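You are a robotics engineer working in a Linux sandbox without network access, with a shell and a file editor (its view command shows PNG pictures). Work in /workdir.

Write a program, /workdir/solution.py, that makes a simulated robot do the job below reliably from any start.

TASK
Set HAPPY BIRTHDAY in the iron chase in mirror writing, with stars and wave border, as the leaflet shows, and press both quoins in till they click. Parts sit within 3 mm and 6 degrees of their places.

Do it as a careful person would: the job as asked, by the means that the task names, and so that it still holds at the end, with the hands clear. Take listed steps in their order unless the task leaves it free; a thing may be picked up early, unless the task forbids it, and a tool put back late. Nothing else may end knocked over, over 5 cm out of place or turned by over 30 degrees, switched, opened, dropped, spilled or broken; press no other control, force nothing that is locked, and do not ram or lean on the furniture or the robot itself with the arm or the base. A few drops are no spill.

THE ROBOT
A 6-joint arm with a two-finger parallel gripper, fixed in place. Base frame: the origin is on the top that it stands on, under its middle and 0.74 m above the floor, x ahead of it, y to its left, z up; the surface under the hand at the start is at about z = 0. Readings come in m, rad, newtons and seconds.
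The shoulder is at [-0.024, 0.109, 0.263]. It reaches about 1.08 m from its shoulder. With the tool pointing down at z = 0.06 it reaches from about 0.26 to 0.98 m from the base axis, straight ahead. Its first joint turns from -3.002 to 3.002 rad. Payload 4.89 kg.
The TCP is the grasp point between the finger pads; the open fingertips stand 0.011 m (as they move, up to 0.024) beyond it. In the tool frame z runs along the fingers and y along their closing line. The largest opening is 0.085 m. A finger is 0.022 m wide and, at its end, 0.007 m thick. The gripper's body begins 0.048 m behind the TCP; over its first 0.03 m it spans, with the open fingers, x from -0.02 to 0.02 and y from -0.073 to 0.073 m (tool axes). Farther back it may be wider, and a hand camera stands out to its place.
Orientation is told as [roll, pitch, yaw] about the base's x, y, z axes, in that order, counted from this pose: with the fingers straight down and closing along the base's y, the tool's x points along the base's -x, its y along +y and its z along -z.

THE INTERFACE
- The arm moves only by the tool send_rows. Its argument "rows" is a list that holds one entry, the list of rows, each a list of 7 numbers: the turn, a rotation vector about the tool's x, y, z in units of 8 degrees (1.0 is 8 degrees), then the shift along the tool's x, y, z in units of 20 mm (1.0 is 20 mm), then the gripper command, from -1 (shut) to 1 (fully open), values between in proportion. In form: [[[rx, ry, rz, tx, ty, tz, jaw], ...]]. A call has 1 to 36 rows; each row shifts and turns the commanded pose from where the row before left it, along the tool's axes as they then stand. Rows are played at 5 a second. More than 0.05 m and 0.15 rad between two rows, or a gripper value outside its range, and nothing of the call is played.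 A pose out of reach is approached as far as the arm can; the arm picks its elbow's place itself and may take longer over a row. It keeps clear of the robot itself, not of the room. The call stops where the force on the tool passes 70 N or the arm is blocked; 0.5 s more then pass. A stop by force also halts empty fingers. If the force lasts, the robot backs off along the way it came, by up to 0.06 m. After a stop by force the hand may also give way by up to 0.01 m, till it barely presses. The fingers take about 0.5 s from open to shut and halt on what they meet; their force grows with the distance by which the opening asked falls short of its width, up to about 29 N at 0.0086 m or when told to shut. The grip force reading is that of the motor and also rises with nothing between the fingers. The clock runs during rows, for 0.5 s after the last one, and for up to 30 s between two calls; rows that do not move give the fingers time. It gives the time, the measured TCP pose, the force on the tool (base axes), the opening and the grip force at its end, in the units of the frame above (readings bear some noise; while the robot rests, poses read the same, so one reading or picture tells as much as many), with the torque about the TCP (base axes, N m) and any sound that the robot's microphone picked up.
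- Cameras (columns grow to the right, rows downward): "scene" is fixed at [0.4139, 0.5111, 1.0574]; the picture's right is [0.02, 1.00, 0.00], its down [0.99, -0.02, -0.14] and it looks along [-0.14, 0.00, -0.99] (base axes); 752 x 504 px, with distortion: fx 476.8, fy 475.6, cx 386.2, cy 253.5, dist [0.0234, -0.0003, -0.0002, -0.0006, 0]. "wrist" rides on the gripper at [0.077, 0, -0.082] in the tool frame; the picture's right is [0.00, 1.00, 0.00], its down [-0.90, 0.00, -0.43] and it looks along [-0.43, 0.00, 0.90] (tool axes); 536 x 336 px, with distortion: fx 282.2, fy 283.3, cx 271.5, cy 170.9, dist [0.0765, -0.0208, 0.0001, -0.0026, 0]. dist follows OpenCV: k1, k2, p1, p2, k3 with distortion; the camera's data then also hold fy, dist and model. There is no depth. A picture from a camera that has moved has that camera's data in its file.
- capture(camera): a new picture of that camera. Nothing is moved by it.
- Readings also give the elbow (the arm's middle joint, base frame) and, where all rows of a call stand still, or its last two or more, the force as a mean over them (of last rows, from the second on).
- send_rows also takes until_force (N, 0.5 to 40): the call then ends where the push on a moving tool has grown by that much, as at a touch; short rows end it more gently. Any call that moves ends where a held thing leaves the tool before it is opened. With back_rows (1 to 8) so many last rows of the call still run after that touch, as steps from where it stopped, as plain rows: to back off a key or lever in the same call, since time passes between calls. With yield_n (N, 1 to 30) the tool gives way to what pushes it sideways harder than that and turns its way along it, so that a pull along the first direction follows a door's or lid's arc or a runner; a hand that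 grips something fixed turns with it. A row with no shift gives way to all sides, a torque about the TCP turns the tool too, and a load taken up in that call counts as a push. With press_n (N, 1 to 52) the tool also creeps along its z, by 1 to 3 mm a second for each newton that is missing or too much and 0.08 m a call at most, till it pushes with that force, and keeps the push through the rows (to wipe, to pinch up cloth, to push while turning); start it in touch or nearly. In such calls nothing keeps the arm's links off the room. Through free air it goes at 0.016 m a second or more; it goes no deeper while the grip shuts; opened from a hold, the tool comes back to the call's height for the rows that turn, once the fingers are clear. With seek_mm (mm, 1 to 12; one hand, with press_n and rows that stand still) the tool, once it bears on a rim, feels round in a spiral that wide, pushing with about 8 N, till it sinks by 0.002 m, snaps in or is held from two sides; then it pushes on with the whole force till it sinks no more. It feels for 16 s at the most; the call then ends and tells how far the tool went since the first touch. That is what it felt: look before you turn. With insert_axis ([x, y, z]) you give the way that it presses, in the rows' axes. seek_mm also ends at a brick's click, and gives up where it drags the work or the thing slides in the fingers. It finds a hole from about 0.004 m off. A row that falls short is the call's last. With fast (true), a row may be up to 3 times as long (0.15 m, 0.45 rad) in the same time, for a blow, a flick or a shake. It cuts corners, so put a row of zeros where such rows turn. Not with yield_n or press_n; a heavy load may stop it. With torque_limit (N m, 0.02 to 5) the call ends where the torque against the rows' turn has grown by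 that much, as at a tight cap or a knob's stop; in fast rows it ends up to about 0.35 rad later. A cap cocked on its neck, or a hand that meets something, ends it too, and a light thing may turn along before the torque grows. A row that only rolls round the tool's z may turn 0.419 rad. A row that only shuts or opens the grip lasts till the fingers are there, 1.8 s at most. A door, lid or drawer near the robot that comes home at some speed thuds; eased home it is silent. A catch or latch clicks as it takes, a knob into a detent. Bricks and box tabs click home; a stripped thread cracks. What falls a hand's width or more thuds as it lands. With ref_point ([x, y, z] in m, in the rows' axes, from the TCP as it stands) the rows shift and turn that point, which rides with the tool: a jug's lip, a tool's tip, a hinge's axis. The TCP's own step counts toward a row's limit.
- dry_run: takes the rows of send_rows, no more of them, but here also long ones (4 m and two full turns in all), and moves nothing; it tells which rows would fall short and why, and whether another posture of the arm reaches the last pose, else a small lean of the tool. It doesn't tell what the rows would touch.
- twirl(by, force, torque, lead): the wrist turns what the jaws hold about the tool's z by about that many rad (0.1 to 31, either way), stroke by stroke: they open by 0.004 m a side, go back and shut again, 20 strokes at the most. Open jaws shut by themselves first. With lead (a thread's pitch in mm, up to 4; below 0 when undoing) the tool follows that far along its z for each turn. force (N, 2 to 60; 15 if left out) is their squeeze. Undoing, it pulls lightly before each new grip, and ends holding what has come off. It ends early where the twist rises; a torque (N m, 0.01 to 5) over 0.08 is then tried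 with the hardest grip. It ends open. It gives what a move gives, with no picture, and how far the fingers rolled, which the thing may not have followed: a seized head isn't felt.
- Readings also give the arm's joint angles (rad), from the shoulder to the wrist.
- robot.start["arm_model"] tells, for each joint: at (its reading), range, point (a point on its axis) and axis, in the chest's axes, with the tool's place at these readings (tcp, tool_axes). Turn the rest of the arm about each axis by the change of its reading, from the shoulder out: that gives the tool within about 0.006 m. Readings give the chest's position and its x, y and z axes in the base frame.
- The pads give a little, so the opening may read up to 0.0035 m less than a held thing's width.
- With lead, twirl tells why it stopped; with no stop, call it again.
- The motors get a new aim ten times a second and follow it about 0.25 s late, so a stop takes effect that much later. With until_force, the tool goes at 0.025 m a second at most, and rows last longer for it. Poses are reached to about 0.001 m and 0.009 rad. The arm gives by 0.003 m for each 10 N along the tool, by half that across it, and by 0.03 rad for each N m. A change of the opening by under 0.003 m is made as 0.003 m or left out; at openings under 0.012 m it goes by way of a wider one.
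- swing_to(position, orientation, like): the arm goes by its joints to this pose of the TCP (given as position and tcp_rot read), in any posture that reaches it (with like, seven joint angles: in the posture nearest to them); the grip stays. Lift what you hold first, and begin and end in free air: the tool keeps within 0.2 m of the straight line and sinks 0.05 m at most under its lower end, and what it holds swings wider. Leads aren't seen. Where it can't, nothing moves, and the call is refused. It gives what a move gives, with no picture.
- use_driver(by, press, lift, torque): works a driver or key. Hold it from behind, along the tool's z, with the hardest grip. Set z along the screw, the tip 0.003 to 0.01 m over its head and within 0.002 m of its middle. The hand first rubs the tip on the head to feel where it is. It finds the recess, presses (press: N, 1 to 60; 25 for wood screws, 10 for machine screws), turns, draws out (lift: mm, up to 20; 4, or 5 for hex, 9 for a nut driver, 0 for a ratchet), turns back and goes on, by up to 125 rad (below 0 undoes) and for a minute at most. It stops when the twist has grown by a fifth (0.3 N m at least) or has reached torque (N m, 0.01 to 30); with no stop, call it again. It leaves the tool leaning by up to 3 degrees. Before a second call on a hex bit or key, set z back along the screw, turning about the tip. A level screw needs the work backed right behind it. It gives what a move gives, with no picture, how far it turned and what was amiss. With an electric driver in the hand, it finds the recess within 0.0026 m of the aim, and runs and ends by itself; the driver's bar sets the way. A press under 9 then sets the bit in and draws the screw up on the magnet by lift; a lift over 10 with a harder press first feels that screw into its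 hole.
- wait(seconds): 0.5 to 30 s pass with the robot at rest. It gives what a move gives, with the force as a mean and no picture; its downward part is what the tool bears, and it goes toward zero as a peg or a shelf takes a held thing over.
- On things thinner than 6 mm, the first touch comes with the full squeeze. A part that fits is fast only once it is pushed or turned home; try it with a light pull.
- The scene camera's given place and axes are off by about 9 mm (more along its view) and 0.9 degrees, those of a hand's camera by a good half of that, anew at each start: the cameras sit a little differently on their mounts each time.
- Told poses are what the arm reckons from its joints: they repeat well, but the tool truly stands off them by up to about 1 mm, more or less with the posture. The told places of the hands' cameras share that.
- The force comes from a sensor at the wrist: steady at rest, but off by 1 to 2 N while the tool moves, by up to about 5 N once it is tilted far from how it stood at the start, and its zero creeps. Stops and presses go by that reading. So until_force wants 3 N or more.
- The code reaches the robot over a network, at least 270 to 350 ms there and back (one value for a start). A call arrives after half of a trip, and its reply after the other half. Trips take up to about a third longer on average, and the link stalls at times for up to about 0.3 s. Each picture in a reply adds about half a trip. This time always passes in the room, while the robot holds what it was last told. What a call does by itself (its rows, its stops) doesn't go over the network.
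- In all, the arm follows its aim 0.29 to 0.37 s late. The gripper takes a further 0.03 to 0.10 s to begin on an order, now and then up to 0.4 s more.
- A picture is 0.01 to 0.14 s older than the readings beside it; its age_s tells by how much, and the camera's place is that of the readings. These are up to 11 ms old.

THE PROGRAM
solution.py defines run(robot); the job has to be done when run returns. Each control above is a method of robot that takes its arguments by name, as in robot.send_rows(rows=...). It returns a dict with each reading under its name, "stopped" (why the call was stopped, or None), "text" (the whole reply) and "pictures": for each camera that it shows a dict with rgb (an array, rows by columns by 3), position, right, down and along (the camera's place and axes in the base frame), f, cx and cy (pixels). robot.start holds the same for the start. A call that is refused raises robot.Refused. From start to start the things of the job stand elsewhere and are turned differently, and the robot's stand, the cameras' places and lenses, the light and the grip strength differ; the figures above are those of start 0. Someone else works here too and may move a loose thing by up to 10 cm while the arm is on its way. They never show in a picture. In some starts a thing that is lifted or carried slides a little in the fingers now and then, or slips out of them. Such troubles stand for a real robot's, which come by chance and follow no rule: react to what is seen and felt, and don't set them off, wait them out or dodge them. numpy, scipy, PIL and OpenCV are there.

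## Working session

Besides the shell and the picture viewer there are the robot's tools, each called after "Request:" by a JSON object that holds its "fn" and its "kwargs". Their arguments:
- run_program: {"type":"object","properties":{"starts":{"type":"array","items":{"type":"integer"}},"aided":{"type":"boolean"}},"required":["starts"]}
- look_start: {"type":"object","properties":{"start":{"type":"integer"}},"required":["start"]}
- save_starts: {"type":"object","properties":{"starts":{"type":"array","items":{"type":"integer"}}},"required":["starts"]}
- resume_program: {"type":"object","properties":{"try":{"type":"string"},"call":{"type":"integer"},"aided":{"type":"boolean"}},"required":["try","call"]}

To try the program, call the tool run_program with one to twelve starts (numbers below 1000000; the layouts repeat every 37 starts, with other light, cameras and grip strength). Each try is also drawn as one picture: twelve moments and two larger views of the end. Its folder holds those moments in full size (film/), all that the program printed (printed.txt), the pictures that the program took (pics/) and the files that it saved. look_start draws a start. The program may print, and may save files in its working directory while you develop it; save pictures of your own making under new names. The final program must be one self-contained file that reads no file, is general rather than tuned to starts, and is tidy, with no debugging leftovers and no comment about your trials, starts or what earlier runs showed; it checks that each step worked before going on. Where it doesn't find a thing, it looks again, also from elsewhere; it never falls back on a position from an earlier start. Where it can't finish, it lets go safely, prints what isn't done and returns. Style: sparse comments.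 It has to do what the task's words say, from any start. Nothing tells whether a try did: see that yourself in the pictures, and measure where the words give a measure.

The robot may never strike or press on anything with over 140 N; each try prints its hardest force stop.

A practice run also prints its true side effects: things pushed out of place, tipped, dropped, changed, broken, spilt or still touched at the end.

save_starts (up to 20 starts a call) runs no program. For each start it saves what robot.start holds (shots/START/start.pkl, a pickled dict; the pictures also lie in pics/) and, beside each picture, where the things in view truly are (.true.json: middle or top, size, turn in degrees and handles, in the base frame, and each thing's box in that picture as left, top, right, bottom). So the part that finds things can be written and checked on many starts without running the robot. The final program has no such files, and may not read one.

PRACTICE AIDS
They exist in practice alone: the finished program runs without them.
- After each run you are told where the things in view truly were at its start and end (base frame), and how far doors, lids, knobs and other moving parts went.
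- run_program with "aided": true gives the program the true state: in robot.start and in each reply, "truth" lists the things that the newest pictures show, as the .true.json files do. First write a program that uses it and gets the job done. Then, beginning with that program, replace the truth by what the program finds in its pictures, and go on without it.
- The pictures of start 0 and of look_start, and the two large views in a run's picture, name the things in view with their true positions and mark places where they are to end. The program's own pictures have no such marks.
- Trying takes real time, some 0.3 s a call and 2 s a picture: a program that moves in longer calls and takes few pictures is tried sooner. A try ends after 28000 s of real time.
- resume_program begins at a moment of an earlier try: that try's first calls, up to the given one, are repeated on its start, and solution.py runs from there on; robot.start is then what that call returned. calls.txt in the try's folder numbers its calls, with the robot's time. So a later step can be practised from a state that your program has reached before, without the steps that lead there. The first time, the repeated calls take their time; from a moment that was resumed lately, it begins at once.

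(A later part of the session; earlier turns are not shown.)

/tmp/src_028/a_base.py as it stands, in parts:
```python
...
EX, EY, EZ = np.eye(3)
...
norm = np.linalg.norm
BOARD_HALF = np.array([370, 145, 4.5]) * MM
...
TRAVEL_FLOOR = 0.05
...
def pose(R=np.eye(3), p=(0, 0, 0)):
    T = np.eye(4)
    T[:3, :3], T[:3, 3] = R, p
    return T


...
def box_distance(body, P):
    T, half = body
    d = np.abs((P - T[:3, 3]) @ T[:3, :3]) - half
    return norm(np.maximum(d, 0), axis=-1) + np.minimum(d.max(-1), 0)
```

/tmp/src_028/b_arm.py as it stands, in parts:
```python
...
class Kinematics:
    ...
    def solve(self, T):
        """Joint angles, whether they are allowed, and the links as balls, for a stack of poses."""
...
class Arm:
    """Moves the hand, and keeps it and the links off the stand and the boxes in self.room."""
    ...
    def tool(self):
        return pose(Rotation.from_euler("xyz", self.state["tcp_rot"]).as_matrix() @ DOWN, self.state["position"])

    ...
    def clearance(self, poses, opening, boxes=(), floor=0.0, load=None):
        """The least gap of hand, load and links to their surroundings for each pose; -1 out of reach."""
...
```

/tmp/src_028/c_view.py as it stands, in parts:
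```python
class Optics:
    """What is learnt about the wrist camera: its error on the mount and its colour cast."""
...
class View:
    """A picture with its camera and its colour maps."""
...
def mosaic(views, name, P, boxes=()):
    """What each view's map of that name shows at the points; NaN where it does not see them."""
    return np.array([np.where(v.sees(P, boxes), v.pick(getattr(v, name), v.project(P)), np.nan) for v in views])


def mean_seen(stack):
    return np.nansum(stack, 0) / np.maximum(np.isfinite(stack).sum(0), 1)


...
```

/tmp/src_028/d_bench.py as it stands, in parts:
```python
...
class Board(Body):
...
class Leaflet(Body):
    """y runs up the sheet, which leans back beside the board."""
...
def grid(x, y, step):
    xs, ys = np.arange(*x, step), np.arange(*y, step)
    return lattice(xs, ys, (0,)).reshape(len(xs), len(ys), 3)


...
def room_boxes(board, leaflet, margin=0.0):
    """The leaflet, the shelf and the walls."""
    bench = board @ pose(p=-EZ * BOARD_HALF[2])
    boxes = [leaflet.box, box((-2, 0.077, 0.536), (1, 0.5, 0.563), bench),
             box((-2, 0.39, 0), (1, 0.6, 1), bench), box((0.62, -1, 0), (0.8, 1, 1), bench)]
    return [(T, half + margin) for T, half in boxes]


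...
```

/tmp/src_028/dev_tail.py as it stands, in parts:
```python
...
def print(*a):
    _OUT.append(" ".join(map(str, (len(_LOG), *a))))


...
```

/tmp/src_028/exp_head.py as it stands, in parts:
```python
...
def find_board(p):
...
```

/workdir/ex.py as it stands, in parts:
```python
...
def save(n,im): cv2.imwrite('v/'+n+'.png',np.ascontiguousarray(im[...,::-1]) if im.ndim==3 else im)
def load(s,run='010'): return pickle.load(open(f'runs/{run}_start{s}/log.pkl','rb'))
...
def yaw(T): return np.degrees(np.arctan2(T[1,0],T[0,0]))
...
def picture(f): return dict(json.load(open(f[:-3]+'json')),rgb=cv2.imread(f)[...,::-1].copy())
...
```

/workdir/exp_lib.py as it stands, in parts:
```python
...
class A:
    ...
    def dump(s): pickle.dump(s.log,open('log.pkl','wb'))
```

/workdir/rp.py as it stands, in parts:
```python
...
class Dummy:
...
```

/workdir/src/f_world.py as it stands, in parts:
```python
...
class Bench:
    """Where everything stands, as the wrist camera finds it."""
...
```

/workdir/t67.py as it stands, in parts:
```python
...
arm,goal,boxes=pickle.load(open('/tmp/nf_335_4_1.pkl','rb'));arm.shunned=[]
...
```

```bash
cd /workdir; cat src/dev_tail.py; cat rp.py; cat ex.py; ls runs/028_start372 runs/028_start372/pics; cat runs/028_start372/printed.txt | head -40; ./tr.sh 028
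```

```text
# ---- development wrapper ----
import pickle, time, traceback
np.set_printoptions(precision=1, suppress=True, linewidth=200)
_job = run
_LOG = []


def _fmt(x):
    if isinstance(x, Part):
        like = f" L{x.likeness():.2f}" if x.kind.glyph and x.views else ""
        return f"<{x.kind.name}{round(x.half[0]*2e3) if x.kind.name=='?' else ''} e{x.edges:.2f}{like} v{len(x.views)}{' sure'*bool(x.sure)}{' flat'*bool(x.flat)} {getattr(x,'note',[])[:4] or ''}>"
    if isinstance(x, np.ndarray):
        return str(x * 1e3) if np.abs(x).max() < 1.01 else str(x)
    if isinstance(x, float):
        return f"{x*1e3:.1f}m" if abs(x) < 0.1 else f"{x:.2f}"
    return str(x)


_OUT = []
_print = print


def print(*a):
    _OUT.append(" ".join(map(str, (len(_LOG), *a))))


def log(*a):
    print(*map(_fmt, a))


def _wrap(cls, name, before=None, after=None):
    inner = getattr(cls, name)

    def outer(self, *a, **k):
        memo = before(self, *a, **k) if before else None
        try:
            out = inner(self, *a, **k)
        except Exception as e:
            if not isinstance(e, Trouble) and name in ("step", "recover"):
                log("EXC", traceback.format_exc())
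            raise
        if after:
            after(self, out, memo, *a, **k)
        return out
    setattr(cls, name, outer)


_LAST = {}
_wrap(Part, "shown", after=lambda s, out, m: _LAST.update(seen=s))
_wrap(Compositor, "step")
_wrap(Compositor, "recover", lambda s, *a: log("trouble", float(s.arm.state["time"])),
      lambda s, out, m, *a: [log("part", p, apply(inv(s.bench.board.pose), p.place), p.pose[2, :3]) for p in s.bench.loose])
_wrap(Bench, "confirm", lambda s, p, v: p.pose, lambda s, out, m, p, v: v and log("confirm", p.kind.name, out, _LAST.get("seen"), untwist(inv(m) @ _LAST["seen"].pose)))
_wrap(Bench, "seated", after=lambda s, out, m, slot, v: out is not None and log("seated", slot.kind.name, len(v), out, _LAST.get("seen"), untwist(inv(s.chase.pose @ slot.seat) @ _LAST["seen"].pose)))
_wrap(Bench, "misread", after=lambda s, out, m, p, v: out and log("MISREAD", p))
_wrap(Bench, "follow_chase", lambda s, *a, **k: s.chase.pose, lambda s, out, m, *a, **k: (not out or displacement(CHASE_HALF, m, s.chase.pose) > 0.001) and log("chase", out, untwist(inv(m) @ s.chase.pose)))
_wrap(Arm, "back_out", lambda s, p: log("BACK OUT", s.state["text"][:400], np.array(s.state["joint angles"]).tolist()))
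_wrap(Compositor, "take", lambda s, p, g: log("take", p, p.pose[2, :3], apply(inv(s.bench.board.pose), p.place), "lean", float(-(p.pose @ g.tool)[2, 2]), "ASKEW" * bool(g.askew)),
      lambda s, out, m, p, g: log("grip", out, float(s.arm.opening)))
_wrap(Compositor, "inspect", lambda s: s.in_hand, lambda s, out, m: m is not s.in_hand and log("SLID", departure(s.in_hand, m)))
_wrap(Compositor, "put_down", lambda s, T: log("shift to", T[2, :3], apply(inv(s.bench.board.pose), T[:3, 3])), lambda s, out, m, T: log("staged", s.bench.loose[-1], s.bench.loose[-1].up))
_wrap(Compositor, "push", lambda s, p, a, b: log("shove", p, p.pose[2, :3], apply(inv(s.bench.board.pose), p.place), (b - a)[:3, 3]))
_wrap(Compositor, "sink", after=lambda s, out, m, slot, h, p: log("sink", out, s.offset(slot, p), s.arm.state["force"]))
_wrap(Compositor, "slide", after=lambda s, out, m, slot: log("slide", out, s.offset(slot)))
_wrap(Compositor, "lay_wave", after=lambda s, out, m, slot: log("down", out, s.offset(slot)))
_wrap(Compositor, "press", after=lambda s, out, m, slot: log("pressed", s.bench.locked))


class _Spy:
    def __init__(self, robot):
        self._r, self.start, self.Refused = robot, robot.start, robot.Refused

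    def __getattr__(self, name):
        def call(**k):
            r = getattr(self._r, name)(**k)
            _LOG.append((name, k, r))
            if r.get("heard"):
                log("HEARD", r["heard"])
            return r
        return call


def run(robot):
    t0 = time.process_time()
    try:
        _job(_Spy(robot))
    except Exception:
        print(traceback.format_exc())
    print("time", [r["time"] for *_, r in _LOG if "time" in r][-1], "cpu", round(time.process_time() - t0), "calls", len(_LOG), "pictures", sum(n == "capture" for n, *_ in _LOG))
    open("out.txt", "w").write("\n".join(_OUT))
    _print(sum("Looking again" in x for x in _OUT), "troubles;", *_OUT[-2:])
    if type(robot).__name__ != "Replay":
        for _, _, r in _LOG:
            for p in r.get("pictures", {}).values():
                p.pop("rgb")
        pickle.dump((robot.start, _LOG), open("log.pkl", "wb"))
# replay of a logged run: feeds logged replies to the current code until a call differs / index n
exec(open('/workdir/ex.py').read())
import builtins
def log(*a): pass
class Stop(Exception): pass
class Replay:
    class Refused(Exception): pass
    def __init__(s,run,st,n):
        s.start,s.L=rl(run,st); s.i=0; s.n=n
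    def __getattr__(s,name):
        def call(**k):
            if s.i>=s.n: raise Stop()
            n,kk,r=s.L[s.i]
            if n!=name: print('DIFF',s.i,n,name); raise Stop()
            if n=='send_rows' and (np.shape(k['rows'])!=np.shape(kk['rows']) or np.abs(np.array(k['rows'])-kk['rows']).max()>0.05): print('DIFF rows',s.i); raise Stop()
            s.i+=1; return r
        return call
def replay(run,st,n):
    r=Replay(run,st,n); job=Compositor(r)
    try: job.work()
    except Stop: pass
    return job,r
def keep(job,name):
    job.arm.robot=None
    pickle.dump(job,open('/tmp/'+name+'.pkl','wb'))
class Dummy:
    class Refused(Exception): pass
    def __init__(s,st): s.start=st
def bench_from(run,s,n,upto=None):
    st=pickle.load(open(f'shots/{s%37}/start.pkl','rb'));arm=Arm(Dummy(st));b=Bench(arm)
    P={k:picture(f) for k,f in pics(run,s).items() if k<=n}
    b.board=Board(find_board(P[1]))
    def view(p):
        t=View(p,b.optics).told@inv(b.mount);return View(p,b.optics,(t,0.085))
    b.all={k:view(p) for k,p in P.items() if k>1};b.view=view
    V=b.views=[v for k,v in b.all.items() if k<=(upto or n)]
    b.board.views=V
    learn_colours(V,b.optics,b.board.pose)
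    calibrate(V,b.optics,[b.board],(40,40,40,30,30,20,20,12,12,8,8,5))
    b.chase=find_chase(V,b.board.pose)
    calibrate(V,b.optics,[b.board,b.chase],(6,5,4,3,3,2,2))
    arm.room=room_boxes(b.board.pose,find_leaflet(V,b.board.pose));b.surveyed=True
    return b
import sys,glob,os,time
os.chdir('/workdir')
SRC=os.environ.get('SRC','src');exec(''.join(open(SRC+'/'+f).read() for f in sorted(os.listdir(SRC)) if f[1]=='_'))
import pickle
from mont import mont
def save(n,im): cv2.imwrite('v/'+n+'.png',np.ascontiguousarray(im[...,::-1]) if im.ndim==3 else im)
def load(s,run='010'): return pickle.load(open(f'runs/{run}_start{s}/log.pkl','rb'))
S10=(2,4,5,6,8,22,25,31)
def tool_of(state): return pose(Rotation.from_euler("xyz", state["tcp_rot"]).as_matrix() @ DOWN, state["position"])
def yaw(T): return np.degrees(np.arctan2(T[1,0],T[0,0]))
np.set_printoptions(precision=3,suppress=True,linewidth=150)
def overlay(v,body,size=None,scale=2,name=None):
    im=v.rgb if name is None else np.dstack([cv2.normalize(getattr(v,name),None,0,255,cv2.NORM_MINMAX).astype(np.uint8)]*3)
    im=cv2.resize(im,None,fx=scale,fy=scale,interpolation=cv2.INTER_CUBIC)
    for b in body if isinstance(body,list) else [body]:
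        for o in ([b.kind.outline]+([b.kind.glyph] if b.kind.glyph else []) if hasattr(b,'kind') else [b.OUTLINE]+([b.RIMS] if hasattr(b,'RIMS') else [])):
            P,_,_=o.visible(b.pose,v)
            for u in (v.project(P)+.5)*scale-.5:cv2.circle(im,tuple(u.round().astype(int)),0,(0,255,0),-1)
    if size:
        c=(v.project(b.place)*scale).astype(int);im=cv2.getRectSubPix(im,(size[0]*scale,size[1]*scale),(float(c[0]),float(c[1])))
    return im
import json
def pics(run,s):
    d=f'runs/{run}_start{s}';F=sorted(f for f in glob.glob(d+'/pics/*.png') if not os.path.basename(f).startswith('000_'))
    F.sort(key=lambda f:int(os.path.basename(f).split('_')[0]))
    N=[int(l.split()[0]) for l in open(d+'/calls.txt') if 'capture' in l]
    return dict(zip(N,F))
def picture(f): return dict(json.load(open(f[:-3]+'json')),rgb=cv2.imread(f)[...,::-1].copy())
def rl(run,s):
    st,L=pickle.load(open(f'runs/{run}_start{s}/log.pkl','rb'));P=pics(run,s)
    for i,(n,k,r) in enumerate(L):
        if n=='capture':r['pictures'][k['camera']]['rgb']=cv2.imread(P[i+1])[...,::-1].copy()
    return st,L
def view_at(L,i,o):
    a=[r for n,k,r in L[:i] if 'position' in r][-1]
    return View(L[i][2]['pictures']['wrist'],o,(tool_of(a),a['opening']))
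runs/028_start372:
calls.txt
film
film.png
pics
printed.txt
solution.py

runs/028_start372/pics:
000_scene.json
000_scene.png
000_wrist.json
000_wrist.png
001_scene.json
001_scene.png
002_scene.json
002_scene.png
003_scene.json
003_scene.png
004_scene.json
004_scene.png
005_scene.json
005_scene.png
006_scene.json
006_scene.png
007_scene.json
007_scene.png
008_scene.json
008_scene.png
009_scene.json
009_scene.png
010_scene.json
010_scene.png
011_scene.json
011_scene.png
012_scene.json
012_scene.png
numpy/lib/_nanfunctions_impl.py:1616: RuntimeWarning: Mean of empty slice
  return np.nanmean(a, axis, out=out, keepdims=keepdims)
numpy/lib/_nanfunctions_impl.py:1214: RuntimeWarning: Mean of empty slice
  return np.nanmean(a, axis, out=out, keepdims=keepdims)
Traceback (most recent call last):
  File "solution.py", line 2167, in run
    print("time", [r["time"] for *_, r in _LOG if "time" in r][-1], "cpu", round(time.process_time() - t0), "calls", len(_LOG), "pictures", sum(n == "capture" for n, *_ in _LOG))
                  ~~~~~~~~~~~~~~~~~~~~~~~~~~~~~~~~~~~~~~~~~~~~^^^^
IndexError: list index out of range
== runs/028_start372
== runs/028_start378
152 | SLID [  -0.  -304.4   -0.    -0.6    0.     3.9]
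567 | time 1434.9 cpu 240 calls 567 pictures 152
== runs/028_start388
271 | Looking again: stopped in row 4: the held thing left the tool; the commanded pose is now the measured one
289 | SLID [  -0.  -170.4   -0.     1.8    0.    -1.5]
361 | take <D e0.85 L0.97 v1 sure flat > [   0.    0. 1000.] [-304.9 -247.9    7. ] lean 0.77 ASKEW
536 | time 1319.5 cpu 202 calls 536 pictures 131
== runs/028_start391
280 | SLID [-0.   6.3  0.  -2.5  0.   3.2]
505 | time 1261.9 cpu 170 calls 505 pictures 123
== runs/028_start392
264 | SLID [   0.  -134.8   -0.    -1.1    0.    -0.9]
279 | Looking again: stopped in row 4: the held thing left the tool; the commanded pose is now the measured one
506 | time 1282.6 cpu 188 calls 506 pictures 126
== runs/028_start397
345 | Looking again: 'A' is not where it was
507 | time 1263.5 cpu 178 calls 507 pictures 124
== runs/028_start403
118 | Looking again: stopped in row 11: the held thing left the tool; the commanded pose is now the measured one
263 | Looking again: stopped in row 8: the held thing left the tool; the commanded pose is now the measured one
351 | Looking again: stopped in row 4: the held thing left the tool; the commanded pose is now the measured one
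444 | time 1128.4 cpu 171 calls 444 pictures 114
```

Request:
{"fn": "save_starts", "kwargs": {"starts": [372,335]}}

```text
shots/372: start.pkl, pics/000_scene.true.json, pics/000_wrist.true.json
shots/335: start.pkl, pics/000_scene.true.json, pics/000_wrist.true.json
```

View /workdir/runs/028_start372/pics/000_scene.png

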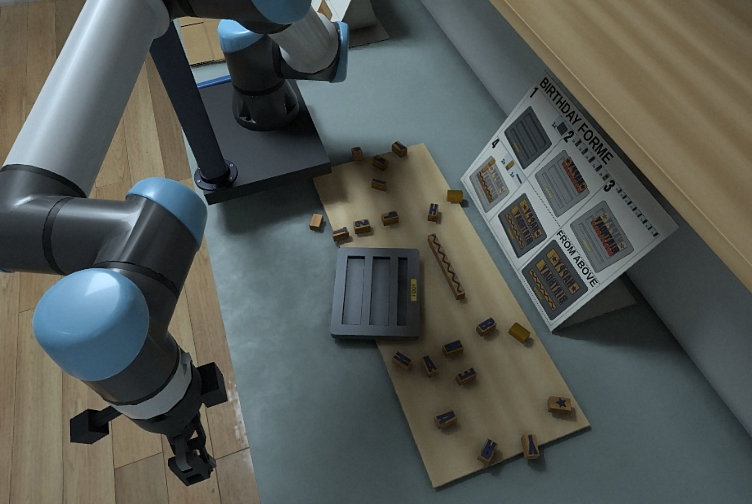

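```bash
cd /workdir; export OMP_NUM_THREADS=1; cat t67.py | head -30; cat > t70.py <<'E'
exec(open('/workdir/rp.py').read())
for s in (372,335,2):
    st=pickle.load(open(f'shots/{s}/start.pkl','rb'));arm=Arm(Dummy(st));b=Bench(arm)
    b.board=Board(find_board(st['pictures']['scene']))
    print(s,'board',b.board.pose[:3,3],yaw(b.board.pose),'q',st['joint angles'],'tool',arm.tool[:3,3])
    for m in (0,0.01,0.02,0.035):
        arm.room=room_boxes(b.board.pose,Leaflet(b.board.pose),m)
        q,ok,links=arm.model.solve(arm.tool[None])
        g=[(box_distance(B,links[0])-arm.model.RADII) for B in arm.room+arm.STAND]
        print(m,arm.clearance([arm.tool],0.085,(),TRAVEL_FLOOR),ok,[(int(x.argmin()),round(x.min()*1e3)) for x in g])
E
python3 t70.py
```

```text
exec(open('/workdir/rp.py').read())
arm,goal,boxes=pickle.load(open('/tmp/nf_335_4_1.pkl','rb'));arm.shunned=[]
q=arm.model.solve(np.array([arm.aim,goal]))[0]
path=np.array(arm.swing(*q));Q,ok,links=arm.model.solve(path)
print(arm.model.origin)
for T,qq,L in zip(path,Q,links):
    g=[(box_distance(b,L)-arm.model.RADII) for b in [*arm.STAND,*arm.room]]
    print(qq.round(2),round(arm.clearance([T],.085,(),TRAVEL_FLOOR)[0]*1e3),[(round(x.min()*1e3),int(x.argmin())) for x in g])
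372 board [ 0.994 -0.114  0.005] -90.00000000000001 q [-2.023, 0.756, 0.0, 0.967, 1.723, 1.571, -2.025] tool [-0.16  -0.759  0.271]
0 [-0.013] [ True] [(14, 945), (14, 860), (14, 1131), (3, 78), (14, 99), (12, -13)]
0.01 [-0.013] [ True] [(14, 933), (14, 847), (14, 1121), (3, 64), (14, 99), (12, -13)]
0.02 [-0.013] [ True] [(14, 921), (14, 835), (14, 1111), (3, 51), (14, 99), (12, -13)]
0.035 [-0.013] [ True] [(14, 903), (14, 816), (14, 1096), (3, 31), (14, 99), (12, -13)]
335 board [ 0.25  -0.51   0.005] -90.00000000000001 q [-1.41, -0.138, 0.0, 1.93, 1.791, 1.571, -1.41] tool [ 0.26  -0.397  0.356]
0 [0.021] [ True] [(14, 356), (0, 21), (1, 320), (1, 673), (14, 102), (9, 87)]
0.01 [0.008] [ True] [(14, 342), (0, 8), (1, 310), (1, 663), (14, 102), (9, 87)]
0.02 [-0.005] [ True] [(14, 328), (0, -5), (1, 300), (1, 653), (14, 102), (9, 87)]
0.035 [-0.022] [ True] [(14, 307), (0, -22), (1, 285), (1, 638), (14, 102), (9, 87)]
2 board [ 0.256 -0.504  0.005] -90.00000000000001 q [-1.587, 0.131, 0.0, 1.738, 1.869, 1.571, -1.585] tool [ 0.186 -0.532  0.327]
0 [0.106] [ True] [(14, 339), (32, 53), (32, 345), (1, 532), (14, 102), (11, 60)]
0.01 [0.039] [ True] [(14, 325), (32, 39), (32, 335), (1, 522), (14, 102), (11, 60)]
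0.02 [0.025] [ True] [(14, 311), (32, 25), (32, 325), (1, 512), (14, 102), (11, 60)]
0.035 [0.005] [ True] [(14, 290), (32, 5), (32, 310), (1, 497), (14, 102), (11, 60)]
```

```bash
cd /workdir; export OMP_NUM_THREADS=1; cat src/c_view.py | sed -n 1,130p; cat > t71.py <<'E'
exec(open('/workdir/rp.py').read())
ims=[]
for s in (372,335,2):
    st=pickle.load(open(f'shots/{s}/start.pkl','rb'))
    view, step = View(st['pictures']['scene'], Optics()), 0.006
    P = grid((-0.8, 1.2), (-1.2, 1.2), step) + EZ * 2 * BOARD_HALF[2]
    h=mean_seen(mosaic([view], "hue", P))
    ims.append(np.dstack([np.clip(h*300+60,0,255).astype(np.uint8)]*3))
    ims.append(np.dstack([(np.clip((h-.25)/.1,0,1)*255).astype(np.uint8)]*3))
save('m',np.vstack([np.hstack(ims[0::2]),np.hstack(ims[1::2])]))
E
python3 t71.py
```

```text
class Optics:
    """What is learnt about the wrist camera: its error on the mount and its colour cast."""

    def __init__(self):
        self.error = np.eye(4)
        self.bench, self.board, self.board_green, self.iron_green = 0.0, 0.6, 0.0, 0.0


class View:
    """A picture with its camera and its colour maps."""

    def __init__(self, picture, optics, hand=None):
        self.optics = optics
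        axes = Rotation.from_matrix(np.c_[picture["right"], picture["down"], picture["along"]])
        self.told = pose(axes.as_matrix(), picture["position"])
        self.focal = np.array([picture["f"], picture.get("fy", picture["f"])])
        self.centre = np.array([picture["cx"], picture["cy"]])
        self.lens = np.array(picture.get("dist", np.zeros(5)), float)
        self.rgb = picture["rgb"]
        logs = np.log(self.smoothed() + 5)
        self.hue = logs[..., 0] - logs[..., 2]
        self.green = logs[..., 1] - (logs[..., 0] + logs[..., 2]) / 2
        self.light = logs[..., :2].mean(-1)
        self.free = np.zeros(self.hue.shape, np.uint8)
        self.free[3:-3, 3:-3] = 1
        if hand is not None:
            self.hide(*hand)

    def smoothed(self):
        return cv2.GaussianBlur(self.rgb.astype(np.float32), (0, 0), 0.7)

    @property
    def camera(self):
        return self.told @ self.optics.error

    @cached_property
    def warmth(self):
        """Ink is below 0, the bench 0, the board 1, type wood about 2 and brass above 3."""
        return (self.hue - self.optics.bench) / (self.optics.board - self.optics.bench)

    @cached_property
    def ink(self):
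        return -np.clip(self.warmth, -1.2, 1.8)

    @cached_property
    def lettering(self):
        """Marks ink in such a way that a letter's slits show, whether they are lit or in deep shadow."""
        red, _, blue = cv2.split(self.smoothed())
        return blue - red * np.exp(0.3 * self.optics.bench - 1.3 * self.optics.board)

    @cached_property
    def solid(self):
        """Marks wood and brass; linear in the colours, so that its steps lie on the edges whatever the shading."""
        red, green, blue = cv2.split(self.smoothed())
        excess = (red + green) / 2 - np.exp(1.1 * self.optics.board) * blue
        peak = cv2.GaussianBlur(cv2.dilate(cv2.GaussianBlur(excess, (0, 0), 1), np.ones((9, 9))), (0, 0), 2)
        return np.clip(excess / np.maximum(peak, cv2.GaussianBlur(0.3 * red + 1, (0, 0), 3)), -0.8, 1)

    def hide(self, tool, opening, load=()):
        """Marks the pixels that the fingers and their load cover."""
        half, tip = opening / 2, fingertip(opening)
        shapes = [(load[:, None, :3] + corners([0.004] * 3)).reshape(-1, 3)] if len(load) else []
        for side in (1, -1):
            pad = lattice((-0.012, 0.012), (side * (half - 0.001), side * (half + 0.009)), (tip + 0.001, tip - 0.04))
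            root = lattice((-0.021, 0.021), (side * (half - 0.002), side * (half + 0.04)), (tip - 0.036, tip - 0.05))
            shapes += [pad, root]
        for points in shapes:
            outline = cv2.convexHull(self.project(apply(tool, points), 3).astype(np.int32))
            cv2.fillConvexPoly(self.free, outline, 0)

    def project(self, P, limit=1.3):
        X = apply(inv(self.camera), P)
        xy = X[..., :2] / np.maximum(X[..., 2:], 1e-3)
        x, y = xy[..., 0], xy[..., 1]
        r = np.minimum(x * x + y * y, 1.7)
        k1, k2, p1, p2, k3 = self.lens
        gain = 1 + r * (k1 + r * (k2 + r * k3))
        x, y = np.clip(x, -limit, limit), np.clip(y, -limit, limit)
        bent = np.stack([x * gain + 2 * p1 * x * y + p2 * (r + 2 * x * x),
                         y * gain + 2 * p2 * x * y + p1 * (r + 2 * y * y)], -1)
        return bent * self.focal + self.centre

    @staticmethod
    def pick(image, uv):
        flat = np.reshape(uv, (-1, 2))
        return map_coordinates(image, flat.T[::-1], np.float32, order=1).reshape(uv.shape[:-1])

    def sees(self, P, boxes=()):
        """Which points are in the picture, and behind neither the fingers nor one of the boxes."""
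        seen = self.pick(self.free, self.project(P)) > 0.99
        for T, half in boxes:
            eye = apply(inv(T), self.camera[:3, 3])
            ray = apply(inv(T), P) - eye + 1e-12
            a, b = (-half - eye) / ray, (half - eye) / ray
            enter, leave = np.minimum(a, b).max(-1), np.maximum(a, b).min(-1)
            seen &= (enter > leave) | (enter > 1) | (leave < 0)
        return seen

    def match(self, image, P, tangent, outward, reach, signed=True):
        """Seeks a falling step across each edge point: offset (px), strength, and px per metre of motion."""
        camera = self.camera
        ray = P - camera[:3, 3]
        across = unit(np.cross(tangent, ray))
        across *= np.sign((across * outward).sum(1))[:, None]
        uv = self.project(P)
        along = unit(self.project(P + 1e-4 * tangent) - uv)
        normal = along[:, ::-1] * (1, -1)
        gain = ((self.project(P + 1e-4 * across) - uv) * normal).sum(1, keepdims=True) / 1e-4
        normal *= np.sign(gain)
        steps = np.arange(-2 * np.ceil(reach) - 4, 2 * np.ceil(reach) + 5) / 2
        spots = uv[:, None] + steps[:, None] * normal[:, None]
        profile = sum(self.pick(image, spots + s * along[:, None]) for s in (-1, 0, 1)) / 3
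        slope = -2 * gaussian_filter1d(profile, 1.2, order=1, mode="nearest")
        clear = minimum_filter1d(self.pick(self.free, spots), 9) > 0.99
        slope = (slope if signed else np.abs(slope)) * clear
        best = (slope * np.exp(-0.7 * (steps / reach) ** 2))[:, 3:-3].argmax(1) + 3
        a, b, c = (slope[np.arange(len(P)), best + k] for k in (-1, 0, 1))
        offset = steps[best] + np.clip((c - a) / np.maximum(2 * b - a - c, 1e-6) / 4, -0.5, 0.5)
        return offset, np.maximum(b, 0), across * np.abs(gain)


class Outline:
    """Points on a model's edges; those inside the silhouette count where both faces show more squarely than creases."""

    def __init__(self, edges, spacing, creases=np.inf):
        rows, self.creases = [], creases
        for start, end, outward, face, other in edges:
            d = np.subtract(end, start)
            n = round(norm(d) / spacing)
            rows += [(start + d * (i + 0.5) / n, unit(d), outward, face, other) for i in range(n)]
```

View /workdir/v/m.png

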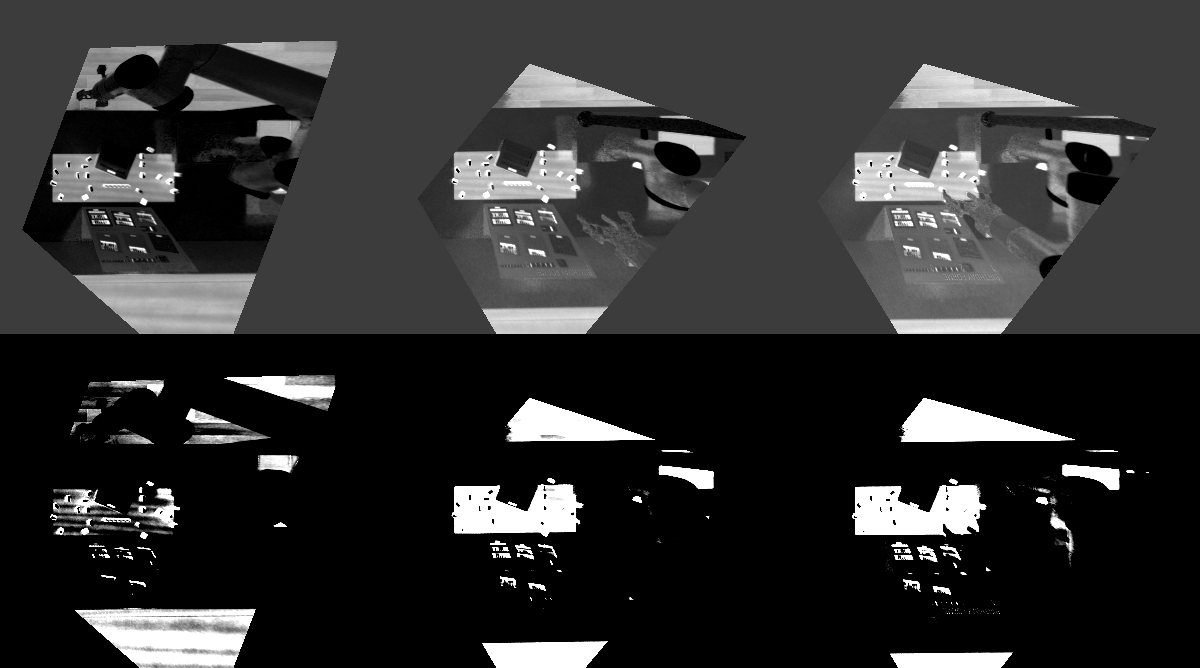

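Request:
{"fn": "save_starts", "kwargs": {"starts": [1000,1001,1002,1003,1004,1005,1006,1007,1008,1009,1010,1011,1012,1013,1014,1015,1016,1017,1018,1019]}}

```text
shots/1000: start.pkl, pics/000_scene.true.json, pics/000_wrist.true.json
shots/1001: start.pkl, pics/000_scene.true.json, pics/000_wrist.true.json
shots/1002: start.pkl, pics/000_scene.true.json, pics/000_wrist.true.json
shots/1003: start.pkl, pics/000_scene.true.json, pics/000_wrist.true.json
shots/1004: start.pkl, pics/000_scene.true.json, pics/000_wrist.true.json
shots/1005: start.pkl, pics/000_scene.true.json, pics/000_wrist.true.json
shots/1006: start.pkl, pics/000_scene.true.json, pics/000_wrist.true.json
shots/1007: start.pkl, pics/000_scene.true.json, pics/000_wrist.true.json
shots/1008: start.pkl, pics/000_scene.true.json, pics/000_wrist.true.json
shots/1009: start.pkl, pics/000_scene.true.json, pics/000_wrist.true.json
shots/1010: start.pkl, pics/000_scene.true.json, pics/000_wrist.true.json
shots/1011: start.pkl, pics/000_scene.true.json, pics/000_wrist.true.json
shots/1012: start.pkl, pics/000_scene.true.json, pics/000_wrist.true.json
shots/1013: start.pkl, pics/000_scene.true.json, pics/000_wrist.true.json
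shots/1014: start.pkl, pics/000_scene.true.json, pics/000_wrist.true.json
shots/1015: start.pkl, pics/000_scene.true.json, pics/000_wrist.true.json
shots/1016: start.pkl, pics/000_scene.true.json, pics/000_wrist.true.json
shots/1017: start.pkl, pics/000_scene.true.json, pics/000_wrist.true.json
shots/1018: start.pkl, pics/000_scene.true.json, pics/000_wrist.true.json
shots/1019: start.pkl, pics/000_scene.true.json, pics/000_wrist.true.json
```

Request:
{"fn": "save_starts", "kwargs": {"starts": [1020,1021,1022,1023,1024,1025,1026,1027,1028,1029,1030,1031,1032,1033,1034,1035,1036,1037,1038,1039]}}

```text
shots/1020: start.pkl, pics/000_scene.true.json, pics/000_wrist.true.json
shots/1021: start.pkl, pics/000_scene.true.json, pics/000_wrist.true.json
shots/1022: start.pkl, pics/000_scene.true.json, pics/000_wrist.true.json
shots/1023: start.pkl, pics/000_scene.true.json, pics/000_wrist.true.json
shots/1024: start.pkl, pics/000_scene.true.json, pics/000_wrist.true.json
shots/1025: start.pkl, pics/000_scene.true.json, pics/000_wrist.true.json
shots/1026: start.pkl, pics/000_scene.true.json, pics/000_wrist.true.json
shots/1027: start.pkl, pics/000_scene.true.json, pics/000_wrist.true.json
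shots/1028: start.pkl, pics/000_scene.true.json, pics/000_wrist.true.json
shots/1029: start.pkl, pics/000_scene.true.json, pics/000_wrist.true.json
shots/1030: start.pkl, pics/000_scene.true.json, pics/000_wrist.true.json
shots/1031: start.pkl, pics/000_scene.true.json, pics/000_wrist.true.json
shots/1032: start.pkl, pics/000_scene.true.json, pics/000_wrist.true.json
shots/1033: start.pkl, pics/000_scene.true.json, pics/000_wrist.true.json
shots/1034: start.pkl, pics/000_scene.true.json, pics/000_wrist.true.json
shots/1035: start.pkl, pics/000_scene.true.json, pics/000_wrist.true.json
shots/1036: start.pkl, pics/000_scene.true.json, pics/000_wrist.true.json
shots/1037: start.pkl, pics/000_scene.true.json, pics/000_wrist.true.json
shots/1038: start.pkl, pics/000_scene.true.json, pics/000_wrist.true.json
shots/1039: start.pkl, pics/000_scene.true.json, pics/000_wrist.true.json
```

Request:
{"fn": "save_starts", "kwargs": {"starts": [1040,1041,1042,1043,1044,1045,1046,1047,1048,1049,1050,1051,1052,1053,1054,1055,1056,1057,1058,1059]}}

```text
shots/1040: start.pkl, pics/000_scene.true.json, pics/000_wrist.true.json
shots/1041: start.pkl, pics/000_scene.true.json, pics/000_wrist.true.json
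shots/1042: start.pkl, pics/000_scene.true.json, pics/000_wrist.true.json
shots/1043: start.pkl, pics/000_scene.true.json, pics/000_wrist.true.json
shots/1044: start.pkl, pics/000_scene.true.json, pics/000_wrist.true.json
shots/1045: start.pkl, pics/000_scene.true.json, pics/000_wrist.true.json
shots/1046: start.pkl, pics/000_scene.true.json, pics/000_wrist.true.json
shots/1047: start.pkl, pics/000_scene.true.json, pics/000_wrist.true.json
shots/1048: start.pkl, pics/000_scene.true.json, pics/000_wrist.true.json
shots/1049: start.pkl, pics/000_scene.true.json, pics/000_wrist.true.json
shots/1050: start.pkl, pics/000_scene.true.json, pics/000_wrist.true.json
shots/1051: start.pkl, pics/000_scene.true.json, pics/000_wrist.true.json
shots/1052: start.pkl, pics/000_scene.true.json, pics/000_wrist.true.json
shots/1053: start.pkl, pics/000_scene.true.json, pics/000_wrist.true.json
shots/1054: start.pkl, pics/000_scene.true.json, pics/000_wrist.true.json
shots/1055: start.pkl, pics/000_scene.true.json, pics/000_wrist.true.json
shots/1056: start.pkl, pics/000_scene.true.json, pics/000_wrist.true.json
shots/1057: start.pkl, pics/000_scene.true.json, pics/000_wrist.true.json
shots/1058: start.pkl, pics/000_scene.true.json, pics/000_wrist.true.json
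shots/1059: start.pkl, pics/000_scene.true.json, pics/000_wrist.true.json
```

Request:
{"fn": "save_starts", "kwargs": {"starts": [1060,1061,1062,1063,1064,1065,1066,1067,1068,1069,1070,1071,1072,1073,1074,1075,1076,1077,1078,1079]}}

```text
shots/1060: start.pkl, pics/000_scene.true.json, pics/000_wrist.true.json
shots/1061: start.pkl, pics/000_scene.true.json, pics/000_wrist.true.json
shots/1062: start.pkl, pics/000_scene.true.json, pics/000_wrist.true.json
shots/1063: start.pkl, pics/000_scene.true.json, pics/000_wrist.true.json
shots/1064: start.pkl, pics/000_scene.true.json, pics/000_wrist.true.json
shots/1065: start.pkl, pics/000_scene.true.json, pics/000_wrist.true.json
shots/1066: start.pkl, pics/000_scene.true.json, pics/000_wrist.true.json
shots/1067: start.pkl, pics/000_scene.true.json, pics/000_wrist.true.json
shots/1068: start.pkl, pics/000_scene.true.json, pics/000_wrist.true.json
shots/1069: start.pkl, pics/000_scene.true.json, pics/000_wrist.true.json
shots/1070: start.pkl, pics/000_scene.true.json, pics/000_wrist.true.json
shots/1071: start.pkl, pics/000_scene.true.json, pics/000_wrist.true.json
shots/1072: start.pkl, pics/000_scene.true.json, pics/000_wrist.true.json
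shots/1073: start.pkl, pics/000_scene.true.json, pics/000_wrist.true.json
shots/1074: start.pkl, pics/000_scene.true.json, pics/000_wrist.true.json
shots/1075: start.pkl, pics/000_scene.true.json, pics/000_wrist.true.json
shots/1076: start.pkl, pics/000_scene.true.json, pics/000_wrist.true.json
shots/1077: start.pkl, pics/000_scene.true.json, pics/000_wrist.true.json
shots/1078: start.pkl, pics/000_scene.true.json, pics/000_wrist.true.json
shots/1079: start.pkl, pics/000_scene.true.json, pics/000_wrist.true.json
```

Request:
{"fn": "save_starts", "kwargs": {"starts": [1080,1081,1082,1083,1084,1085,1086,1087,1088,1089,1090,1091,1092,1093,1094,1095,1096,1097,1098,1099]}}

```text
shots/1080: start.pkl, pics/000_scene.true.json, pics/000_wrist.true.json
shots/1081: start.pkl, pics/000_scene.true.json, pics/000_wrist.true.json
shots/1082: start.pkl, pics/000_scene.true.json, pics/000_wrist.true.json
shots/1083: start.pkl, pics/000_scene.true.json, pics/000_wrist.true.json
shots/1084: start.pkl, pics/000_scene.true.json, pics/000_wrist.true.json
shots/1085: start.pkl, pics/000_scene.true.json, pics/000_wrist.true.json
shots/1086: start.pkl, pics/000_scene.true.json, pics/000_wrist.true.json
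shots/1087: start.pkl, pics/000_scene.true.json, pics/000_wrist.true.json
shots/1088: start.pkl, pics/000_scene.true.json, pics/000_wrist.true.json
shots/1089: start.pkl, pics/000_scene.true.json, pics/000_wrist.true.json
shots/1090: start.pkl, pics/000_scene.true.json, pics/000_wrist.true.json
shots/1091: start.pkl, pics/000_scene.true.json, pics/000_wrist.true.json
shots/1092: start.pkl, pics/000_scene.true.json, pics/000_wrist.true.json
shots/1093: start.pkl, pics/000_scene.true.json, pics/000_wrist.true.json
shots/1094: start.pkl, pics/000_scene.true.json, pics/000_wrist.true.json
shots/1095: start.pkl, pics/000_scene.true.json, pics/000_wrist.true.json
shots/1096: start.pkl, pics/000_scene.true.json, pics/000_wrist.true.json
shots/1097: start.pkl, pics/000_scene.true.json, pics/000_wrist.true.json
shots/1098: start.pkl, pics/000_scene.true.json, pics/000_wrist.true.json
shots/1099: start.pkl, pics/000_scene.true.json, pics/000_wrist.true.json
```

Request:
{"fn": "save_starts", "kwargs": {"starts": [1100,1101,1102,1103,1104,1105,1106,1107,1108,1109,1110,1111,1112,1113,1114,1115,1116,1117,1118,1119]}}

```text
shots/1100: start.pkl, pics/000_scene.true.json, pics/000_wrist.true.json
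shots/1101: start.pkl, pics/000_scene.true.json, pics/000_wrist.true.json
shots/1102: start.pkl, pics/000_scene.true.json, pics/000_wrist.true.json
shots/1103: start.pkl, pics/000_scene.true.json, pics/000_wrist.true.json
shots/1104: start.pkl, pics/000_scene.true.json, pics/000_wrist.true.json
shots/1105: start.pkl, pics/000_scene.true.json, pics/000_wrist.true.json
shots/1106: start.pkl, pics/000_scene.true.json, pics/000_wrist.true.json
shots/1107: start.pkl, pics/000_scene.true.json, pics/000_wrist.true.json
shots/1108: start.pkl, pics/000_scene.true.json, pics/000_wrist.true.json
shots/1109: start.pkl, pics/000_scene.true.json, pics/000_wrist.true.json
shots/1110: start.pkl, pics/000_scene.true.json, pics/000_wrist.true.json
shots/1111: start.pkl, pics/000_scene.true.json, pics/000_wrist.true.json
shots/1112: start.pkl, pics/000_scene.true.json, pics/000_wrist.true.json
shots/1113: start.pkl, pics/000_scene.true.json, pics/000_wrist.true.json
shots/1114: start.pkl, pics/000_scene.true.json, pics/000_wrist.true.json
shots/1115: start.pkl, pics/000_scene.true.json, pics/000_wrist.true.json
shots/1116: start.pkl, pics/000_scene.true.json, pics/000_wrist.true.json
shots/1117: start.pkl, pics/000_scene.true.json, pics/000_wrist.true.json
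shots/1118: start.pkl, pics/000_scene.true.json, pics/000_wrist.true.json
shots/1119: start.pkl, pics/000_scene.true.json, pics/000_wrist.true.json
```

```bash
cd /workdir; sed -n 130,270p src/c_view.py; ls shots | wc -l
```

```text
            rows += [(start + d * (i + 0.5) / n, unit(d), outward, face, other) for i in range(n)]
        self.rows = np.array(rows, float)

    @classmethod
    def of_prism(cls, profile, length, spacing, creases=np.inf):
        """The edges of an anticlockwise (x, z) profile drawn out along y."""
        V = np.insert(np.array(profile, float), 1, 0, axis=1)
        normals = unit(np.cross(EY, np.roll(V, -1, 0) - V))
        edges, end = [], EY * length / 2
        for i, (a, b) in enumerate(zip(V, np.roll(V, -1, 0))):
            edges.append((a - end, a + end, normals[i] + normals[i - 1], normals[i], normals[i - 1]))
            edges += [(a + s * end, b + s * end, normals[i] + s * EY, normals[i], s * EY) for s in (1, -1)]
        return cls(edges, spacing, creases)

    @classmethod
    def of_box(cls, half, spacing):
        return cls.of_prism(rectangle(-half[0], half[0], -half[2], half[2]), 2 * half[1], spacing)

    @classmethod
    def of_figures(cls, figures, height, spacing, sunk=False):
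        """The outlines of figures, flat or sunk into a top, that have their inside on the left."""
        edges = []
        for figure in figures:
            V = np.c_[figure, np.full(len(figure), height)]
            for a, b in zip(V, np.roll(V, -1, 0)):
                outward = unit(np.cross(b - a, EZ))
                edges.append((a, b, outward, EZ, -outward * sunk))
        return cls(edges, spacing, 0.35)

    def visible(self, T, view, boxes=()):
        P, directions = apply(T, self.rows[:, 0]), self.rows[:, 1:] @ T[:3, :3].T
        facing = (directions[:, 2:] * unit(view.camera[:3, 3] - P)[:, None]).sum(-1)
        flat = ~self.rows[:, 4].any(1)
        keep = np.where(flat, facing[:, 0] > 0.3, (facing.prod(1) < 0) | (facing.min(1) > self.creases))
        keep &= view.sees(P, boxes)
        return P[keep], directions[keep, 0], directions[keep, 1]


def rectangle(x0, x1, y0, y1):
    return np.array([(x0, y0), (x1, y0), (x1, y1), (x0, y1)], float)


def edge_terms(view, image, outline, T, reach, faint, boxes=(), signed=True):
    """Offsets, weights and their slopes for a twist of the body about its middle and of the camera."""
    P, tangent, outward = outline.visible(T, view, boxes)
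    if not len(P):
        return np.zeros(0), np.zeros(0), np.zeros((0, 12))
    offset, strength, g = view.match(image, P, tangent, outward, reach, signed)
    weight = np.minimum(strength / faint, 1) ** 2 / (1 + (offset / (0.5 + 0.35 * reach)) ** 2) ** 2
    R, eye = view.camera[:3, :3], view.camera[:3, 3]
    return offset, weight, np.c_[np.cross(P - T[:3, 3], g), g, -np.cross(P - eye, g) @ R, -g @ R]


def unbiased(offset, weight, J):
    """Blur makes a closed outline look a little fat or thin; this takes that part out of its terms."""
    share = weight / (weight.sum() + 2)
    return offset - share @ offset, weight, J - share @ J


def nudged(T, x):
    return pose(twist(x)[:3, :3] @ T[:3, :3], T[:3, 3] + x[3:])


def departure(T, start):
    """The nudge that takes start to T."""
    return np.r_[Rotation.from_matrix(T[:3, :3] @ start[:3, :3].T).as_rotvec(), T[:3, 3] - start[:3, 3]]


def normal_equations(terms, slack=0.4 * MM):
    """One picture's least squares; its camera, in the last three columns, may be off by about slack."""
    offset, weight, J = (np.concatenate(column) for column in zip(*terms))
    H, b = J.T @ (J * weight[:, None]), J.T @ (weight * offset)
    K = H[:, -3:] @ inv(H[-3:, -3:] + np.eye(3) / slack ** 2)
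    return H - K @ H[-3:], b - K @ b[-3:]


def mosaic(views, name, P, boxes=()):
    """What each view's map of that name shows at the points; NaN where it does not see them."""
    return np.array([np.where(v.sees(P, boxes), v.pick(getattr(v, name), v.project(P)), np.nan) for v in views])


def mean_seen(stack):
    return np.nansum(stack, 0) / np.maximum(np.isfinite(stack).sum(0), 1)


class Body:
    """A rigid thing's pose, with the pictures that show it and the number and share of edge points found in them."""

    LOOSE = (0.3, 0.3, 0.3, 0.01, 0.01, 0.01)
    FLAT = (1e-5, 1e-5, 0.3, 0.02, 0.02, 1e-6)

    def __init__(self, T, half, views=()):
        self.pose, self.half, self.views = T, half, list(views)
        self.flat, self.support, self.edges = False, 0.0, 0.0

    @property
    def place(self):
        return self.pose[:3, 3]

    @property
    def box(self):
        return self.pose, self.half

    def terms(self, view, reach, boxes):
        raise NotImplementedError

    def fit(self, reaches, spread=None, axes=np.eye(3), boxes=()):
        """Draws the model onto the edges; spread tells how far it may turn about and shift along the axes."""
        root = np.kron(np.eye(2), axes) / (spread or (self.FLAT if self.flat else self.LOOSE))
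        start, stiffness = self.pose, root @ root.T
        for reach in reaches:
            H, b, weights = stiffness, -stiffness @ departure(self.pose, start), np.zeros(0)
            for view in self.views:
                terms = self.terms(view, reach, boxes)
                dH, db = normal_equations(terms, 0.4 * MM if len(self.views) > 1 else 1e-6)
                H, b, weights = H + dH[:6, :6], b + db[:6], np.r_[weights, terms[-1][1]]
            self.pose = nudged(self.pose, np.linalg.solve(H, b))
            self.support, self.edges = weights.sum(), weights.sum() / max(len(weights), 25)
        return self


def calibrate(views, optics, bodies, reaches):
    """Fits the bodies and the camera's mount together."""
    spread = [s for body in bodies for s in (body.FLAT if body.flat else body.LOOSE)] + [0.01] * 3 + [0.005] * 3
    stiffness, n = 1 / np.square(spread), 6 * len(bodies)
    for reach in reaches:
        H, b = np.diag(stiffness), -stiffness * np.r_[np.zeros(n), untwist(optics.error)]
        for view in views:
            terms = []
            for k, body in enumerate(bodies):
                if view in body.views:
                    for offset, weight, J in body.terms(view, reach, [other.box for other in bodies[k + 1:k + 2]]):
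                        terms.append((offset, weight, np.c_[np.kron(np.eye(len(bodies))[k], J[:, :6]), J[:, 6:]]))
            dH, db = normal_equations(terms)
            H, b = H + dH / max(reach / 4, 1) ** 2, b + db / max(reach / 4, 1) ** 2
        x = np.linalg.solve(H, b)
        optics.error = optics.error @ twist(x[n:])
        for body, nudge in zip(bodies, x.reshape(-1, 6)):
            body.pose = nudged(body.pose, nudge)


159
```

```bash
cd /workdir; export OMP_NUM_THREADS=1; cat > t72.py <<'E'
exec(open('/workdir/rp.py').read())
D={}
for d in glob.glob('shots/*')+glob.glob('runs/*_start*'):
    s=int(d.split('/')[1].split('start')[-1]); f=d+'/pics/000_scene.png'
    if s in D or not os.path.exists(f) or not os.path.exists(f[:-3]+'json'): continue
    if d.startswith('shots') : p=pickle.load(open(d+'/start.pkl','rb'))['pictures']['scene']
    else: p=picture(f)
    D[s]=p
print(len(D))
H={}
for s,p in D.items():
    view, step = View(p, Optics()), 0.006
    P = grid((-0.8, 1.2), (-1.2, 1.2), step) + EZ * 2 * BOARD_HALF[2]
    H[s]=(mosaic([view],"hue",P)[0].astype(np.float32),mosaic([view],"light",P)[0].astype(np.float16),mosaic([view],"green",P)[0].astype(np.float16))
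pickle.dump(H,open('/tmp/scenes.pkl','wb'))
B={}
t=time.time()
for s,p in D.items():
    B[s]=find_board(p)
pickle.dump(B,open('/tmp/boards_old.pkl','wb'));print(time.time()-t)
for l in range(37):
    S=[s for s in B if s%37==l]; X=np.array([[*B[s][:2,3],yaw(B[s])] for s in S]); m=np.median(X,0)
    e=norm(X[:,:2]-m[:2],axis=1)
    print(l,len(S),m.round(3),'r',norm(m[:2]).round(2),'maxerr',np.sort(e)[-2:].round(3),[(s,x.round(2).tolist()) for s,x,ee in zip(S,X,e) if ee>.04 or abs(x[2]-m[2])>3])
E
timeout 570 python3 t72.py
```

```text
203
220.51217007637024
0 5 [ 0.19   0.612 44.   ] r 0.64 maxerr [0.018 0.019] []
1 6 [ 0.214  0.576 44.   ] r 0.61 maxerr [0.008 0.019] []
2 7 [  0.25  -0.51 -90.  ] r 0.57 maxerr [0.019 0.843] [(372, [0.99, -0.11, -90.0])]
3 6 [  0.319  -0.561 -90.   ] r 0.65 maxerr [0.021 0.026] []
4 6 [ 0.169  0.606 45.   ] r 0.63 maxerr [0.012 0.028] []
5 6 [  0.616  -0.192 -44.   ] r 0.65 maxerr [0.013 0.036] []
6 7 [  0.322  -0.564 -90.   ] r 0.65 maxerr [0.03  0.035] []
7 6 [  0.628  -0.18  -44.   ] r 0.65 maxerr [0.022 0.025] []
8 7 [  0.304  -0.57  -90.   ] r 0.65 maxerr [0.025 0.042] [(1081, [0.3, -0.53, -90.0])]
9 6 [ 0.139  0.585 46.   ] r 0.6 maxerr [0.033 0.056] [(9, [0.17, 0.63, 46.0])]
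10 5 [ 0.172  0.618 44.   ] r 0.64 maxerr [0.018 0.019] [(1046, [0.18, 0.62, 48.0])]
11 5 [  0.616  -0.174 -44.   ] r 0.64 maxerr [0.008 0.012] []
12 5 [0.562 0.294 0.   ] r 0.63 maxerr [0.013 0.04 ] [(1048, [0.54, 0.33, 0.0])]
13 5 [  0.532  -0.102 -46.   ] r 0.54 maxerr [0.022 0.027] []
14 5 [ 0.172  0.618 44.   ] r 0.64 maxerr [0.018 0.025] []
15 7 [  0.55   -0.246 -44.   ] r 0.6 maxerr [0.018 0.025] []
16 5 [ 0.172  0.612 44.   ] r 0.64 maxerr [0.013 0.025] []
17 5 [ 0.178  0.606 46.   ] r 0.63 maxerr [0.027 0.03 ] []
18 5 [  0.31   -0.564 -90.   ] r 0.64 maxerr [0.027 0.032] []
19 5 [0.568 0.306 0.   ] r 0.65 maxerr [0.018 0.032] []
20 5 [0.556 0.306 0.   ] r 0.63 maxerr [0.008 0.022] []
21 6 [  0.304  -0.567 -90.   ] r 0.64 maxerr [0.024 0.024] []
22 6 [  0.307  -0.582 -90.   ] r 0.66 maxerr [0.026 0.037] []
23 5 [  0.31   -0.576 -90.   ] r 0.65 maxerr [0.017 0.024] []
24 5 [  0.61   -0.198 -44.   ] r 0.64 maxerr [0.027 0.048] [(1023, [0.59, -0.16, -44.0])]
25 6 [ 0.184  0.618 46.   ] r 0.64 maxerr [0.024 0.025] []
26 5 [0.466 0.3   0.   ] r 0.55 maxerr [0.008 0.025] []
27 5 [  0.304  -0.498 -90.   ] r 0.58 maxerr [0.027 0.03 ] []
28 4 [  0.313  -0.519 -90.   ] r 0.61 maxerr [0.015 0.021] []
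29 5 [ 0.208  0.576 44.   ] r 0.61 maxerr [0.018 0.043] [(1065, [0.17, 0.6, 44.0])]
30 6 [  0.622  -0.171 -45.   ] r 0.65 maxerr [0.016 0.018] []
31 5 [ 0.178  0.612 46.   ] r 0.64 maxerr [0.019 0.025] []
32 5 [  0.304  -0.564 -90.   ] r 0.64 maxerr [0.013 0.025] []
33 6 [  0.613  -0.18  -45.   ] r 0.64 maxerr [0.024 0.042] [(403, [0.63, -0.22, -44.0])]
34 5 [  0.304  -0.57  -90.   ] r 0.65 maxerr [0.013 0.017] []
35 5 [0.562 0.312 0.   ] r 0.64 maxerr [0.018 0.019] []
36 5 [ 0.172  0.606 44.   ] r 0.63 maxerr [0.03  0.036] []
```

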